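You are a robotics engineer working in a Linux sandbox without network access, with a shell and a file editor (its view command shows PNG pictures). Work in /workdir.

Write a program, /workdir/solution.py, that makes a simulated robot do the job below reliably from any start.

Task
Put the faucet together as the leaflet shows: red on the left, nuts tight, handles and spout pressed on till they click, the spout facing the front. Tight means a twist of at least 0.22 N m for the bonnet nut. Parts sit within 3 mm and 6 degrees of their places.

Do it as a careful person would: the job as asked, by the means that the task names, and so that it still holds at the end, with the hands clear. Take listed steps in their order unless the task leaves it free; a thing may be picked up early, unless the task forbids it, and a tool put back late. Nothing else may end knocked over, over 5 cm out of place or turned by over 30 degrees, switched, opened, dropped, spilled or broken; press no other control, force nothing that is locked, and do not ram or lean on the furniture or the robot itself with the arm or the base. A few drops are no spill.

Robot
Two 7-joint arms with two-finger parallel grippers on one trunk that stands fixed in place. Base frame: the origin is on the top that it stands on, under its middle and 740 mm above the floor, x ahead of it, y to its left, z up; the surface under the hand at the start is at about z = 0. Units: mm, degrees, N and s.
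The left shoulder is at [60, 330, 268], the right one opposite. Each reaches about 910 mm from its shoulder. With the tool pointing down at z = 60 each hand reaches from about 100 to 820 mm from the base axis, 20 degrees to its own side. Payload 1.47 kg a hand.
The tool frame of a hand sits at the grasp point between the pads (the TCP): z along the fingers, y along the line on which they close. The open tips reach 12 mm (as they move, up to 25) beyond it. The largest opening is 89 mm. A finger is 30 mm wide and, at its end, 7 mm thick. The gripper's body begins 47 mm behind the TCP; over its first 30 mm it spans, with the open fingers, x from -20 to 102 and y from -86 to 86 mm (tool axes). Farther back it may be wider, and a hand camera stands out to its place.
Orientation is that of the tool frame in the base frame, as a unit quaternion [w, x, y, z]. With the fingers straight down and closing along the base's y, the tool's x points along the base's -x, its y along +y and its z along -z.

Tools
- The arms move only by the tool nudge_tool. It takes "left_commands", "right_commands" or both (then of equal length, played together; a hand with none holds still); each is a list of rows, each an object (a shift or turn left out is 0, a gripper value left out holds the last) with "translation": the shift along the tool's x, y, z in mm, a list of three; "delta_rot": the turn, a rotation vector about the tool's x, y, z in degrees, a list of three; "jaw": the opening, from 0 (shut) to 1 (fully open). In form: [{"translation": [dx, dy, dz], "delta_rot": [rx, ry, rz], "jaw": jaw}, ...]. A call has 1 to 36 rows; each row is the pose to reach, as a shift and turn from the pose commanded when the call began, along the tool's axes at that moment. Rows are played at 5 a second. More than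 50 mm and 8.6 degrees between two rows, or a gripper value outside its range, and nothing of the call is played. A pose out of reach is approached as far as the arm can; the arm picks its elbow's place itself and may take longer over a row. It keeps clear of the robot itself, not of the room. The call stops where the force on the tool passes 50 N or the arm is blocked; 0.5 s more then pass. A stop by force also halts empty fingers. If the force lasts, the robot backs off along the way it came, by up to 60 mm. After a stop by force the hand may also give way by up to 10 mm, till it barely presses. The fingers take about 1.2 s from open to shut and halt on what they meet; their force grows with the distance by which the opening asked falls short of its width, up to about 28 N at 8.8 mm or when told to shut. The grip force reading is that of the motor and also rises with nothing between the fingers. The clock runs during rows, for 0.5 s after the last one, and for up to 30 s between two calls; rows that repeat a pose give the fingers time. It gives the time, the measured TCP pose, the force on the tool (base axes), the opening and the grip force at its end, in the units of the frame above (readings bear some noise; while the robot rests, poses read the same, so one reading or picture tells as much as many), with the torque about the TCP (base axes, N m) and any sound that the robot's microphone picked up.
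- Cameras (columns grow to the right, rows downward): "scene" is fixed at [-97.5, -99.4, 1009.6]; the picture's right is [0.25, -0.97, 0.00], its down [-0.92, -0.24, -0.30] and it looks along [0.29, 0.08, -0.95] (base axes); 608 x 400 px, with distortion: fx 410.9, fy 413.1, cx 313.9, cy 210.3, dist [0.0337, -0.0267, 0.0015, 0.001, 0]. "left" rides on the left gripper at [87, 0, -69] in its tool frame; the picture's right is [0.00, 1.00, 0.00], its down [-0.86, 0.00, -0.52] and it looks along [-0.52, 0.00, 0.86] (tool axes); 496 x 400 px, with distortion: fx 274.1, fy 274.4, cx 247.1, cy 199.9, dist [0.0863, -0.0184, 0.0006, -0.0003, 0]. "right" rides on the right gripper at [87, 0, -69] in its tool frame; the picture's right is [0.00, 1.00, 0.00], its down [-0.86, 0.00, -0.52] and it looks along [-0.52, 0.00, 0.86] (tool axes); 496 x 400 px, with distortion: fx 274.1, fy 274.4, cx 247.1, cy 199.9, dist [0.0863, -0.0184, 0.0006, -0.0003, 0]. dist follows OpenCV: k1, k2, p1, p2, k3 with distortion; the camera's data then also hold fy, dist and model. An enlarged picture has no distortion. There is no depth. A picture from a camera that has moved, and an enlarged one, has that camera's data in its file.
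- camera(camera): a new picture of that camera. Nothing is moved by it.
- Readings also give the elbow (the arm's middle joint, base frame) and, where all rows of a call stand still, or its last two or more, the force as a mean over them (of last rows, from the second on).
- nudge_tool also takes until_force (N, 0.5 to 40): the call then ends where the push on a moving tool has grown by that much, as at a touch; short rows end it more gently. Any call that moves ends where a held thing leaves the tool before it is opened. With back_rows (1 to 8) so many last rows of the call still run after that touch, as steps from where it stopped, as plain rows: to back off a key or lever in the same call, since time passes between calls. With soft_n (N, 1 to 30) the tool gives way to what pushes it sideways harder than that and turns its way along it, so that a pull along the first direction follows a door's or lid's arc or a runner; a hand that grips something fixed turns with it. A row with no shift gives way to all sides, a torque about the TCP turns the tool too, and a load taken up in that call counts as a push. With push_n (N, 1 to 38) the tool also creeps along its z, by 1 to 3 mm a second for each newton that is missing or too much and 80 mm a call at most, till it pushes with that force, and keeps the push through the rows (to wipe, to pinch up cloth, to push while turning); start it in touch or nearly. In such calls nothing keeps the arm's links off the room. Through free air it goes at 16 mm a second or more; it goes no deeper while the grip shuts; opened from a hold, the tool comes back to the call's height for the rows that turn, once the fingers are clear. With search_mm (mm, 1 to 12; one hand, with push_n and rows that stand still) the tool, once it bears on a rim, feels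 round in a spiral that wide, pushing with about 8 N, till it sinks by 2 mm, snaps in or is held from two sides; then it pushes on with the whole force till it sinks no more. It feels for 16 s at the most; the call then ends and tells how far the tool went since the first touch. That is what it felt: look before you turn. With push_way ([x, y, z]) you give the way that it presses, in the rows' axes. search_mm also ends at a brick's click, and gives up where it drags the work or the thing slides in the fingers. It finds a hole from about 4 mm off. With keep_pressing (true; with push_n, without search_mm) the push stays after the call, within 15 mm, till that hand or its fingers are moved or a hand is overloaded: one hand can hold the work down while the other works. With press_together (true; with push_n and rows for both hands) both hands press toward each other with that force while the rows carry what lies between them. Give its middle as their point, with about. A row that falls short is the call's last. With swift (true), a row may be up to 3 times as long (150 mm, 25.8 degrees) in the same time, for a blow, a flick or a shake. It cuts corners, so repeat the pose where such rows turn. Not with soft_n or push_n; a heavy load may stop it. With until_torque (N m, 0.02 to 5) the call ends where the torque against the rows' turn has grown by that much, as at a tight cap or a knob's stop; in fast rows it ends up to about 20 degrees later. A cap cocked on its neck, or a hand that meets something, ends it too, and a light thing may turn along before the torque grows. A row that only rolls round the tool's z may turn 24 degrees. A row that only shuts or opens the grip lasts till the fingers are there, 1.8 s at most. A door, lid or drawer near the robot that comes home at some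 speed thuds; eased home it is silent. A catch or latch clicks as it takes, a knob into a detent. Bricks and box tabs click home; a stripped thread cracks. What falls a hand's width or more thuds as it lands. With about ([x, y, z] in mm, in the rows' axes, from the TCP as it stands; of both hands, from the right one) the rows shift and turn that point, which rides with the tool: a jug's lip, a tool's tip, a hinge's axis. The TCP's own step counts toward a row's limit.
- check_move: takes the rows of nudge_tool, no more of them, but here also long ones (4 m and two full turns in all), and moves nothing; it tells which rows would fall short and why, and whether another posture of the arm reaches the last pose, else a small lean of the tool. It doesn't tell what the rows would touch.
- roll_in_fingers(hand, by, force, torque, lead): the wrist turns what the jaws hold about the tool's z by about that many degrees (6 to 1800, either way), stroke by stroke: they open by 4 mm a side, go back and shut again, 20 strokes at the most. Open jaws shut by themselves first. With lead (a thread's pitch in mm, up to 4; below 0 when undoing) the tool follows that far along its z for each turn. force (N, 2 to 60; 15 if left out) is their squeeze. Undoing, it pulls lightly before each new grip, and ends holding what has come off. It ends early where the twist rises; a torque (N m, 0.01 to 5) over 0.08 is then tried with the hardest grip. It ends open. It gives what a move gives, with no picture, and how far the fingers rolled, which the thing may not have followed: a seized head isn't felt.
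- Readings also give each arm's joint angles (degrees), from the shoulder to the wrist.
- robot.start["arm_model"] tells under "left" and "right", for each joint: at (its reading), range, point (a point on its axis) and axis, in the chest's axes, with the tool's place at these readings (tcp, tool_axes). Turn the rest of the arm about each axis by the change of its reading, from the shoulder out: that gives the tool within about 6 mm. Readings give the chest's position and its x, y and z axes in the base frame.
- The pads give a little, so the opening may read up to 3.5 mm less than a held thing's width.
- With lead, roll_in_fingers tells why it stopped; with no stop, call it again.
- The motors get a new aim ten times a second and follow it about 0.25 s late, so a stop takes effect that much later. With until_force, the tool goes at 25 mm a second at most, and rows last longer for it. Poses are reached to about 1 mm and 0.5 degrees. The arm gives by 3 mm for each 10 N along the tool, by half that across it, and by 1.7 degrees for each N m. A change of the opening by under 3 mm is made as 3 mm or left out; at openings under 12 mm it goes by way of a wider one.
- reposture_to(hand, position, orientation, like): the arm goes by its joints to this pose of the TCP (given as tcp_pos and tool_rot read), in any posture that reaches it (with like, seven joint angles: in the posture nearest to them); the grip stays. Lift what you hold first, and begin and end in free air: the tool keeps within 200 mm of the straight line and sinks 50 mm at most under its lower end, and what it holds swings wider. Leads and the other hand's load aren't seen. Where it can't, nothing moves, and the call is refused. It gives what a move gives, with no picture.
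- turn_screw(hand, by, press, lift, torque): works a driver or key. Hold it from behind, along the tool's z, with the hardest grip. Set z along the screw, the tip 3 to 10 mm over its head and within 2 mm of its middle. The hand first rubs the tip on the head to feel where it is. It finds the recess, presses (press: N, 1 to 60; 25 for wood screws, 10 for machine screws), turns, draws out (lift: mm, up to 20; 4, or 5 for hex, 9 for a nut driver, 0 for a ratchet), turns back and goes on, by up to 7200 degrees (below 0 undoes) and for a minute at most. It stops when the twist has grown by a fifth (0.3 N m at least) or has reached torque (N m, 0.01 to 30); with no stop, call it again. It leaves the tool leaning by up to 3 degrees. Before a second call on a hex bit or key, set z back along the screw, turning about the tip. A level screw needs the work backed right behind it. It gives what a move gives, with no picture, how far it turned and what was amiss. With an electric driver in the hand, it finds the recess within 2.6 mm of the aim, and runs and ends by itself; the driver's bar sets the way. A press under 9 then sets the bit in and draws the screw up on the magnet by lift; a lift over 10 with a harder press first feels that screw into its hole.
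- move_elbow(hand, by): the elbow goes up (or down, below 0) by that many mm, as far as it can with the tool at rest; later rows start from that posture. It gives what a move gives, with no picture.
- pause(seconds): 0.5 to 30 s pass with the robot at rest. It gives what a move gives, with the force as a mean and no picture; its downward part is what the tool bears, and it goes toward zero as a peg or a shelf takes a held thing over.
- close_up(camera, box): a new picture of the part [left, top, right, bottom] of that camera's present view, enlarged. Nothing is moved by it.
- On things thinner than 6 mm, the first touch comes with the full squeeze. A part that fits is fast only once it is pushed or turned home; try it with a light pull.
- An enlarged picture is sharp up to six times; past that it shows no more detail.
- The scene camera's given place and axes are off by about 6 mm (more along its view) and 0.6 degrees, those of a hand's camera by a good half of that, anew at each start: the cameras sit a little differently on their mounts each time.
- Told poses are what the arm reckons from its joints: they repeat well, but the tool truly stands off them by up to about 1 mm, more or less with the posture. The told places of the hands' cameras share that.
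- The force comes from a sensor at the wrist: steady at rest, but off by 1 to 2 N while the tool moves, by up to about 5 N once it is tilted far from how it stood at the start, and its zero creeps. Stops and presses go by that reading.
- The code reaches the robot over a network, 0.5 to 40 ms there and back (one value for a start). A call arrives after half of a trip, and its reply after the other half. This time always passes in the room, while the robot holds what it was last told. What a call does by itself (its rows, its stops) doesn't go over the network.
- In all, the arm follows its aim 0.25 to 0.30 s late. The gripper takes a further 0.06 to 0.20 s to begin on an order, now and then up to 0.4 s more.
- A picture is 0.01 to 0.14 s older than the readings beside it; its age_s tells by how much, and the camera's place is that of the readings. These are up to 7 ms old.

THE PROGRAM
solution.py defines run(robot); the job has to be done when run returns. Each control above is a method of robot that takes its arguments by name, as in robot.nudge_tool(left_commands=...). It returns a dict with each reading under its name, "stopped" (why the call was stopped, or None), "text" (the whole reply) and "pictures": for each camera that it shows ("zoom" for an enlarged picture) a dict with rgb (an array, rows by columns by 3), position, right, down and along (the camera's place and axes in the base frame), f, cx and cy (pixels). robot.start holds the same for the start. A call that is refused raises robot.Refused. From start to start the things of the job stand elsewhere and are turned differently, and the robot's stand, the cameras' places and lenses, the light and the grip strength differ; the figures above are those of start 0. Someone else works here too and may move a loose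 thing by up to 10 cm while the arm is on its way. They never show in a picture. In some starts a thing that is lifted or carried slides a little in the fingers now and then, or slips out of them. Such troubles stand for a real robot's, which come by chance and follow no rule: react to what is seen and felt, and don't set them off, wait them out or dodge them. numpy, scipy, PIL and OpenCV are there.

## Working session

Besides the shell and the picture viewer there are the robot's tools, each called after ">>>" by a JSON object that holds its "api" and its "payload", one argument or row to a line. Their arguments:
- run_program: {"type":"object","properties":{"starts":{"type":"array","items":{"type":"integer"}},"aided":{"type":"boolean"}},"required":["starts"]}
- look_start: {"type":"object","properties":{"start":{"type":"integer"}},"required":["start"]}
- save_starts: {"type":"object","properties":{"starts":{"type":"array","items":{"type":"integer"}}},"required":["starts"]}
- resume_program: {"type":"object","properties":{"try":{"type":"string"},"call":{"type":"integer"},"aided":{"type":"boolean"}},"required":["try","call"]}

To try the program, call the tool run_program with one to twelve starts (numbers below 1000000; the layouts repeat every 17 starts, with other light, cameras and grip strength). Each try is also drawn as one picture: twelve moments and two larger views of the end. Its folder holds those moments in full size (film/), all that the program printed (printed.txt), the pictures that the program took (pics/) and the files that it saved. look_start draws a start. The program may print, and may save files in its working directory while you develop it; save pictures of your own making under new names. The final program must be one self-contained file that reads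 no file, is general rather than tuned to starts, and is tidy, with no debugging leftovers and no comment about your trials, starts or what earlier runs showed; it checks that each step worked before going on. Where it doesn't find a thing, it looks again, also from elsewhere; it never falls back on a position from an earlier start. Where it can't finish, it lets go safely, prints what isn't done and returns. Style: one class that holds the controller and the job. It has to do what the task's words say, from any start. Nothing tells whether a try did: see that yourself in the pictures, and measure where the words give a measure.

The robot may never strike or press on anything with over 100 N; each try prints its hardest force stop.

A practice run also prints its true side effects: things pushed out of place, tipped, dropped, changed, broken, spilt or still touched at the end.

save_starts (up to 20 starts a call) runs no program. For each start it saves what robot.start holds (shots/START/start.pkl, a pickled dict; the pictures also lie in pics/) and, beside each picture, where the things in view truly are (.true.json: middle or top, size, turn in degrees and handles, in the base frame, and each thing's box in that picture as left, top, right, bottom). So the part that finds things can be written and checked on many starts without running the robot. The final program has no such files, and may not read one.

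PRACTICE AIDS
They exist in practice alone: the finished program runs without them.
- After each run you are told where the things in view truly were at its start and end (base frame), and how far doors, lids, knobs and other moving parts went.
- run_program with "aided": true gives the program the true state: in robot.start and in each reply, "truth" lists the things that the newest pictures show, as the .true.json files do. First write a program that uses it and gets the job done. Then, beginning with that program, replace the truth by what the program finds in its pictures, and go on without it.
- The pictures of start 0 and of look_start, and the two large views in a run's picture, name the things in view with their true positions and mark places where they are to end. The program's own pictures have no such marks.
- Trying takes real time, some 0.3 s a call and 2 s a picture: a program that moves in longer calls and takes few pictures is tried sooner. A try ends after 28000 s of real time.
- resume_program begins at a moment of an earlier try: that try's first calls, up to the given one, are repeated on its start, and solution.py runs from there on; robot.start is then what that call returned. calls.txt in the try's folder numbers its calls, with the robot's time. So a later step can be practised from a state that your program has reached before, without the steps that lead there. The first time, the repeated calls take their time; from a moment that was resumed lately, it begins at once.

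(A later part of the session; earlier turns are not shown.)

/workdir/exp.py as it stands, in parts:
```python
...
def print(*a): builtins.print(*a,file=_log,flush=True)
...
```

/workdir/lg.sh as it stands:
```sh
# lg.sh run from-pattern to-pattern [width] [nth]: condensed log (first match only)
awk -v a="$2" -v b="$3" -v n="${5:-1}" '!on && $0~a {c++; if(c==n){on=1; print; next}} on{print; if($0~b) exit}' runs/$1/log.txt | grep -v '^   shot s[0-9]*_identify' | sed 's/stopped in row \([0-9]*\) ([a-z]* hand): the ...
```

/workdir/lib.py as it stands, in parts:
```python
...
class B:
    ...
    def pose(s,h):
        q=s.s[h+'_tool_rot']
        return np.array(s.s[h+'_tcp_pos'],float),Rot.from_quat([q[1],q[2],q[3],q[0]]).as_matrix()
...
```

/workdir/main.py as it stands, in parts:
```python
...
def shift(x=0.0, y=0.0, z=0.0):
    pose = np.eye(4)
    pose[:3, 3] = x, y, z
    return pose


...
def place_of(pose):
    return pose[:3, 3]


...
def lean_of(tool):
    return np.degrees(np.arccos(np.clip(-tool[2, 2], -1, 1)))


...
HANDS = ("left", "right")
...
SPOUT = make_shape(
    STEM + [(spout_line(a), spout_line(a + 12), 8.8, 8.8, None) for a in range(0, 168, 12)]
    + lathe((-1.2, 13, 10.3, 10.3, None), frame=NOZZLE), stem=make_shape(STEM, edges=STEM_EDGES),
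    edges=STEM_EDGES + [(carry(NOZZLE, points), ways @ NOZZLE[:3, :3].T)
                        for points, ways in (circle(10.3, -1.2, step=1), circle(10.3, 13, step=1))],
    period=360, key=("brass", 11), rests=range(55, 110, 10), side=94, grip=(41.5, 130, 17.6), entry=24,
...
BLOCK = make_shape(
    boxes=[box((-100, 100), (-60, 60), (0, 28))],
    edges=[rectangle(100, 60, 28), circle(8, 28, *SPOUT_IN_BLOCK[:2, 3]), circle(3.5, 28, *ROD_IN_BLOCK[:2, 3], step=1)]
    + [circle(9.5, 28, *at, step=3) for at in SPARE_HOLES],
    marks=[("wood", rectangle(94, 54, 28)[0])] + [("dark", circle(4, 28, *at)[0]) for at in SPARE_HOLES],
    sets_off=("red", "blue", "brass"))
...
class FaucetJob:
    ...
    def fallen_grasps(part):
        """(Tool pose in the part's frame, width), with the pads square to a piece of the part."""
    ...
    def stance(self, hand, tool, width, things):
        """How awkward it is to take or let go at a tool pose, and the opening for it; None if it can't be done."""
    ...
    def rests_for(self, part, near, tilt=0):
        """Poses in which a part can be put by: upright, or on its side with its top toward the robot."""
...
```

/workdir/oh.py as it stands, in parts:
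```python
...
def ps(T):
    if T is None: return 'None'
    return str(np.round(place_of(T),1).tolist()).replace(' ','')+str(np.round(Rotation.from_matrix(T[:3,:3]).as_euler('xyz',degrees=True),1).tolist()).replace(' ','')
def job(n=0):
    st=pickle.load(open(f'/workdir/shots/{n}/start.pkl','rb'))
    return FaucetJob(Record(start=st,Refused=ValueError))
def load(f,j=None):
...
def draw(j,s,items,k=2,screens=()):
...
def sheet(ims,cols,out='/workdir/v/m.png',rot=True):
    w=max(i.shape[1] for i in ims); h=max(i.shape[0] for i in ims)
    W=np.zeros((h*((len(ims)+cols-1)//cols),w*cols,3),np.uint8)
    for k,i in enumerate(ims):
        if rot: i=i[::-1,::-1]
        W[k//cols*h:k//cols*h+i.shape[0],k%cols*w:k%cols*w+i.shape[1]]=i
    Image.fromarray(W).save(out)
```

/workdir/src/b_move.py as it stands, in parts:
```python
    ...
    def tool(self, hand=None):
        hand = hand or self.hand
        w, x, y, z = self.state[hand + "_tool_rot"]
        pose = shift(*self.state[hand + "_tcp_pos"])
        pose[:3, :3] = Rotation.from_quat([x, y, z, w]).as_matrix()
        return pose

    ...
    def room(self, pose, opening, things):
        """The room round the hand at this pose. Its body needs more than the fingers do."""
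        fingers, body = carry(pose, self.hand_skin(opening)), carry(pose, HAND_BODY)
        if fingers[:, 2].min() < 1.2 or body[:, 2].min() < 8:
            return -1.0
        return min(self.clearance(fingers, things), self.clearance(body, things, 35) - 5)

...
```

```bash
cd /workdir && cat >> oh.py <<'E'
def P(p,e):
    T=shift(*p); T[:3,:3]=Rotation.from_euler('xyz',e,degrees=True).as_matrix(); return T
E
for s in 9 11 13; do ls runs/021_start$s | grep "fallen.*png" | tr '\n' ' '; echo; done
python3 - <<'E'
from oh import *
j=job()
ims=[]
for n,k,pose in((9,3,P([363.4,42.6,4.7],[66.4,7.7,8.9])),(11,0,P([400.7,232.3,1.1],[-82.9,-47.0,-163.7])),(13,0,P([371.9,285.2,22.3],[97.3,-25.1,151.8]))):
    for f in sorted(glob.glob(f'runs/021_start{n}/s*fallen*.png'))[k:k+3]:
        s=load(f,j); ims.append(draw(j,s,[(SPOUT,pose)],1))
    print([t for t in s.truth if 'faucet spout' in str(t)])
sheet(ims,3)
E
```

```text
s079_find_fallen_spout.png s080_find_fallen_spout.png s081_find_fallen_spout.png s082_find_fallen_spout.png s083_find_fallen_spout.png s084_find_fallen_spout.png s085_find_fallen_hot_cartridge.png s086_find_fallen_hot_cartridge.png s087_find_fallen_hot_cartridge.png s093_find_fallen_spout.png s094_find_fallen_spout.png s095_find_fallen_spout.png s096_find_fallen_spout.png s097_find_fallen_spout.png s098_find_fallen_spout.png s099_find_fallen_spout.png s100_find_fallen_spout.png s101_find_fallen_spout.png s109_find_fallen_spout.png s110_find_fallen_spout.png s111_find_fallen_spout.png s121_find_fallen_spout.png s122_find_fallen_spout.png s123_find_fallen_spout.png s132_find_fallen_spout.png s133_find_fallen_spout.png s134_find_fallen_spout.png s144_find_fallen_spout.png s145_find_fallen_spout.png s146_find_fallen_spout.png s147_find_fallen_spout.png s148_find_fallen_spout.png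 s149_find_fallen_spout.png s150_find_fallen_spout.png s151_find_fallen_spout.png s152_find_fallen_spout.png s160_find_fallen_spout.png s161_find_fallen_spout.png s162_find_fallen_spout.png s168_find_fallen_spout.png s169_find_fallen_spout.png s170_find_fallen_spout.png s178_find_fallen_spout.png s179_find_fallen_spout.png s180_find_fallen_spout.png s181_find_fallen_spout.png s182_find_fallen_spout.png s183_find_fallen_spout.png s191_find_fallen_spout.png s192_find_fallen_spout.png s193_find_fallen_spout.png s203_find_fallen_spout.png s204_find_fallen_spout.png s205_find_fallen_spout.png s206_find_fallen_spout.png s207_find_fallen_spout.png s208_find_fallen_spout.png s209_find_fallen_spout.png s210_find_fallen_spout.png s211_find_fallen_spout.png s217_find_fallen_spout.png s218_find_fallen_spout.png s219_find_fallen_spout.png s229_find_fallen_spout.png s230_find_fallen_spout.png s231_find_fallen_spout.png s232_find_fallen_spout.png s233_find_fallen_spout.png s234_find_fallen_spout.png s235_find_fallen_spout.png s236_find_fallen_spout.png s237_find_fallen_spout.png s245_find_fallen_spout.png s246_find_fallen_spout.png s247_find_fallen_spout.png s248_find_fallen_spout.png s249_find_fallen_spout.png s250_find_fallen_spout.png s251_find_fallen_spout.png s252_find_fallen_spout.png s253_find_fallen_spout.png s259_find_fallen_spout.png s260_find_fallen_spout.png s261_find_fallen_spout.png s297_find_fallen_cold_cartridge.png s298_find_fallen_cold_cartridge.png 
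s067_find_fallen_spout.png s068_find_fallen_spout.png s069_find_fallen_spout.png 
s074_find_fallen_spout.png s075_find_fallen_spout.png s076_find_fallen_spout.png 
[{'name': 'faucet spout', 'centre': [415.0, -29.0, 20.0], 'size': [34.0, 113.0, 158.0], 'yaw': 47.0, 'tilt': 67, 'foot_top_z': [-50.0, 91.0]}]
[{'name': 'faucet spout', 'centre': [407.0, 148.0, 41.0], 'size': [34.0, 113.0, 158.0], 'yaw': -163.0, 'tilt': 96, 'foot_top_z': [-20.0, 103.0]}]
[{'name': 'faucet spout', 'centre': [373.0, 373.0, 28.0], 'size': [34.0, 113.0, 158.0], 'yaw': -13.0, 'tilt': 95, 'foot_top_z': [-18.0, 73.0]}]
```

View /workdir/v/m.png

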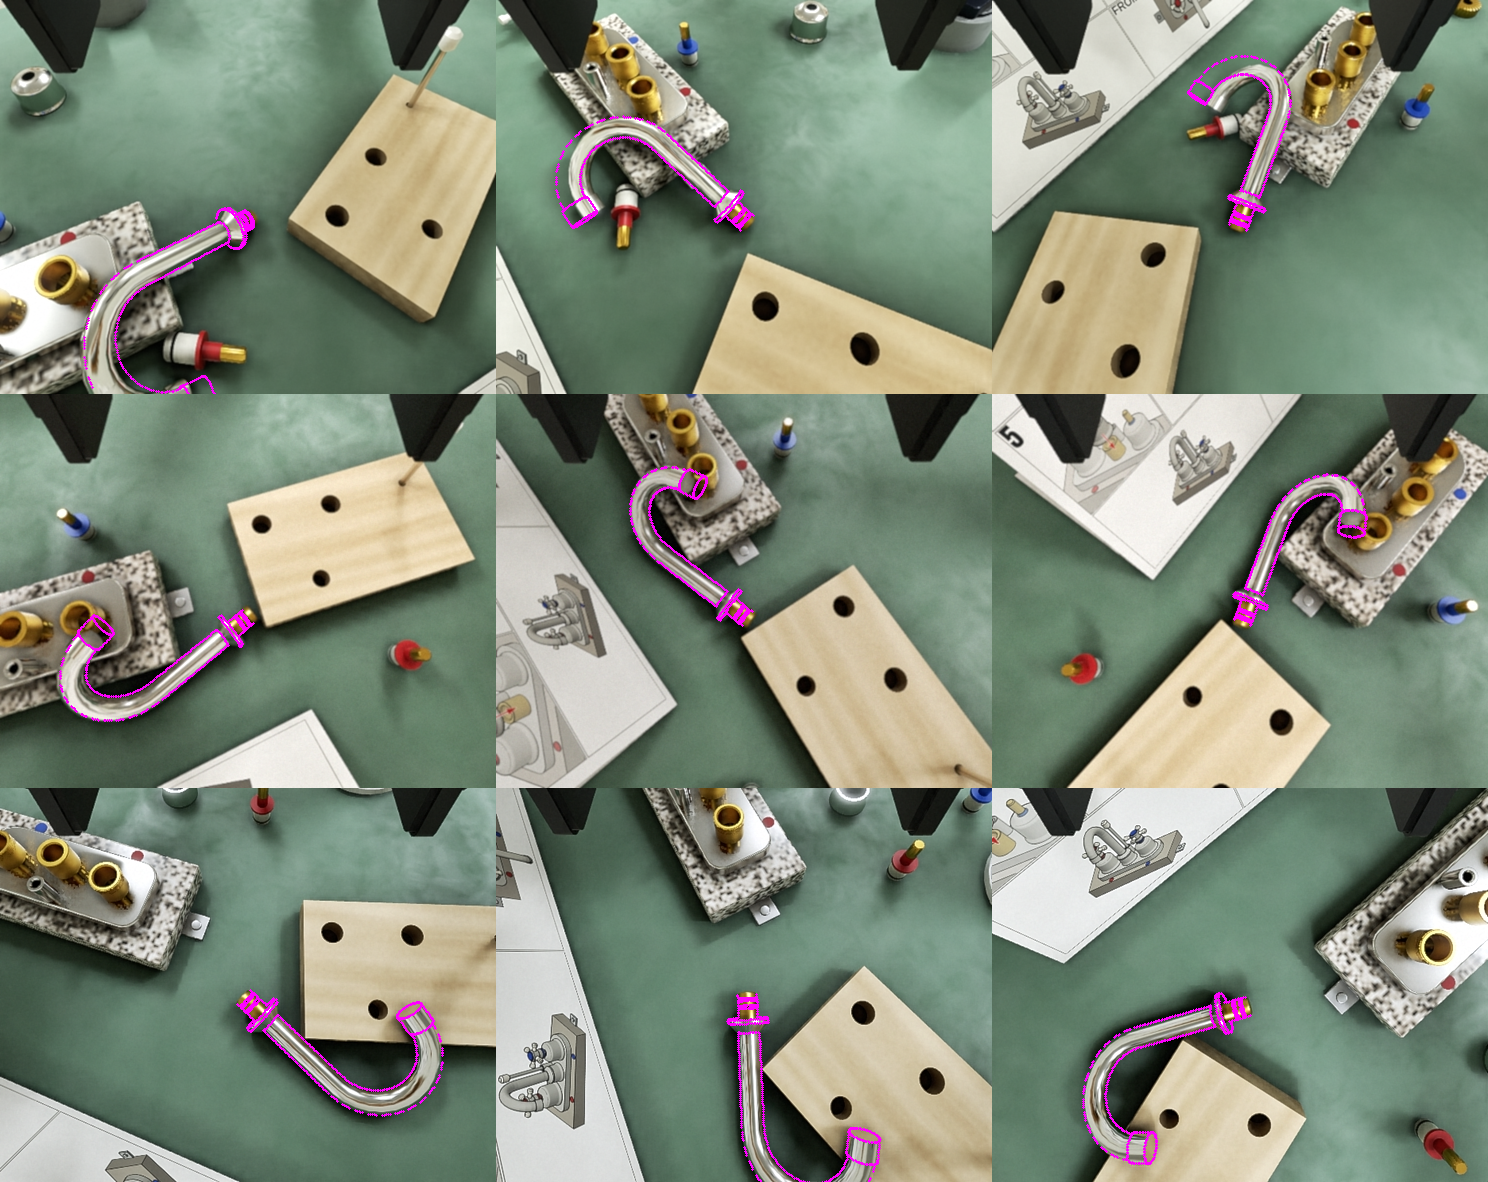

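```bash
cd /workdir && cat > t6.py <<'E'
from oh import *
from collections import Counter
j=job()
s=load('runs/021_start13/s076',j)
part=j.spout; part.pose=P([371.9,285.2,19.3],[95.3,-25.1,151.8])
print(ps(j.leaflet.pose),ps(j.block.pose))
G=j.fallen_grasps(part); print(len(G))
things=j.things(but=[part])
for tilt in (0,94):
    goals=j.rests_for(part,place_of(part.pose),tilt); print(ps(goals[0]))
    c=Counter()
    for g,w in G:
        if min(lean_of(goal@g) for goal in goals)>=57: c['lean']+=1; continue
        T=part.pose@g
        if j.room(T,w+3,[])<0: c['mat']+=1; continue
        if j.room(T,w+3,[Record(shape=part.shape,pose=part.pose)])<=0.5: c['own']+=1; continue
        if j.room(T,w,things)<1: c['room']+=1; continue
        if not any(j.stance(h,T,w,things) for h in HANDS): c['stance']+=1; continue
        c['pick']+=1
        if any(j.room(goal@g,w+7,things)>1 for goal in goals if lean_of(goal@g)<57): c['leaveroom']+=1
    print(tilt,c)
E
python3 t6.py
```

```text
[500.0,176.1,0.0][0.0,0.0,-3.0] [305.8,426.3,0.0][0.0,0.0,-74.6]
2706
[350.2,397.0,5.0][0.0,0.0,75.4]
0 Counter({'lean': 2460, 'mat': 232, 'own': 8, 'room': 6})
[496.5,-506.5,19.1][94.0,0.0,-166.1]
94 Counter({'mat': 1358, 'lean': 726, 'own': 440, 'room': 158, 'pick': 16, 'stance': 8, 'leaveroom': 4})
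```

```bash
cd /workdir && sh lg.sh 021_start7 'choose lift rod' '!take' 200; grep -n "^ choose spout" runs/021_start9/log.txt | cut -c1-200; sh lg.sh 021_start9 'choose spout' 'leave ok' 180 3
```

```text
 choose lift rod right take [355.9,141.1,130.8][0.0,-0.0,-114.7] 6.6 o36 leave [393.1,-250.5,168.7][0.0,-0.0,-164.9] 0.2 o36 drop 0
   #734 1485.7 r nudge15  [355.3,141.8,176.3][-0.0,0.2,-114.5] F[0.4,1.5,-1.1] o88.8 g0.0  
   shot s183_glance
   shot s184_look_again_lift_rod
 lean_in_hole lift rod 0.86 [362.4,129.9,6.1][-4.8,4.6,-105.4] from [362.8,129.4,6.0][0.0,0.0,-105.2]
   #737 1489.6 r nudge1  [355.4,141.5,176.3][-0.0,0.2,-114.5] F[0.2,1.5,-1.2] o35.5 g0.1  
   #738 1492.0 r nudge10 {'until_force': 6} [361.1,134.1,148.8][0.2,0.4,-119.2] F[-0.2,1.4,1.1] o35.5 g0.2 STOP9
   #739 1493.1 r nudge3  [356.6,141.4,174.4][-0.3,-0.1,-119.2] F[0.2,1.4,-1.0] o35.5 g0.0  
 !take: the hand met something on its way down
283: choose spout left take [383.0,-34.7,66.8][-2.5,-10.5,107.7] 4.6 o39.6 leave [432.8,149.2,105.5][0.0,50.0,-122.0] 13.6 o39.6 drop 0 (30.1s)
417: choose spout right take [371.7,-73.3,119.5][-12.5,-13.8,130.4] 7.4 o39.6 leave [406.5,127.6,161.7][19.3,38.4,-119.8] 8.6 o39.6 drop 0 (22.0s)
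685: choose spout right take [379.1,-19.1,40.3][-12.9,15.4,-88.4] 6.4 o39.6 leave [432.6,158.9,77.6][0.0,-50.0,12.9] 11.4 o39.6 drop 0 (20.4s)
 choose spout right take [379.1,-19.1,40.3][-12.9,15.4,-88.4] 6.4 o39.6 leave [432.6,158.9,77.6][0.0,-50.0,12.9] 11.4 o39.6 drop 0
   #593 1920.5 r nudge11  [379.4,-18.7,84.7][-13.0,15.3,-88.5] F[-0.8,-0.4,0.3] o88.8 g0.0  
   shot s262_glance
   shot s263_look_again_spout
 locate spout 0.54 [363.0,42.3,3.2][63.5,26.0,-0.7] from [365.5,42.4,3.2][63.5,26.0,-1.7]
   #596 1922.9 r nudge1  [379.4,-18.6,85.1][-13.0,15.3,-88.3] F[-0.9,-0.3,0.3] o39.6 g0.0  
   #597 1925.3 r nudge9 {'until_force': 6} [378.1,-18.7,40.5][-13.0,15.3,-87.3] F[-1.0,-0.3,0.3] o39.6 g0.0  
   #598 1926.6 r nudge1  [378.1,-18.7,40.5][-13.2,15.5,-87.3] F[-0.6,-0.1,0.3] o17.9 g27.8  
 take ok
   #599 1928.5 r nudge7  [377.3,-18.8,71.1][-13.2,15.5,-87.3] F[-1.0,-0.3,-1.4] o17.9 g27.8  
   #600 1934.2 r nudge25  [432.5,159.3,152.5][0.5,-50.0,12.4] F[-1.1,0.3,-1.1] o17.9 g27.6  
   shot s264_held_shots
   shot s265_held_shots
 look_in_hand spout [-50.9,0.3,-51.2][50.1,11.6,79.8] 0.23[-49.8,-0.0,-53.6][49.0,11.4,80.2] 0.24[-50.9,0.3,-51.2][50.1,11.6,79.8] 0.26[-47.6,0.0,-56.4][41.2,9.4,78.5]
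   shot s266_look_at_goal_spout
 look_at_goal -0.50 1.00
   #604 1940.6 r nudge6  [433.3,160.7,104.7][-1.2,-51.1,14.2] F[-1.1,0.2,-0.6] o17.9 g28.4  
   #605 1948.4 r nudge36 {'until_force': 2.5} [433.1,160.6,82.6][-1.2,-51.1,14.2] F[-0.7,0.1,-0.8] o17.9 g27.6  
   #606 1951.5 r nudge13 {'until_force': 2.5} [433.4,160.8,75.9][-1.3,-51.1,14.1] F[-1.0,0.2,0.4] o17.9 g27.5  
 sink short -0.9 off [0.2 0.3]
   #607 1952.9 r nudge1  [433.2,160.9,74.8][-1.2,-51.1,14.2] F[-1.0,0.4,0.7] o40.0 g0.1  
   #608 1957.0 r nudge18  [433.3,160.6,208.8][-1.3,-51.1,14.3] F[-1.2,0.2,0.8] o40.0 g0.1  
 leave ok
```

```bash
cd /workdir && ls runs/021_start7 | grep -m3 -A1 "held_shots.png"; python3 - <<'E'
from oh import *
j=job()
ims=[]
for p in ['runs/021_start9/s264','runs/021_start9/s265','runs/021_start9/s266']+[f for f in sorted(glob.glob('runs/021_start7/s*held*png'))[:2]]+sorted(glob.glob('runs/021_start7/s*goal*png'))[:1]:
    s=load(p,j)
    ims.append(draw(j,s,[(SPOUT,s.tool@j.held.pose),(BLOCK,j.block.pose)],1))
sheet(ims,3)
E
```

```text
s079_held_shots.png
s080_held_shots.pkl
s080_held_shots.png
s081_look_at_goal_spout.pkl
--
s082_held_shots.png
s083_held_shots.pkl
```

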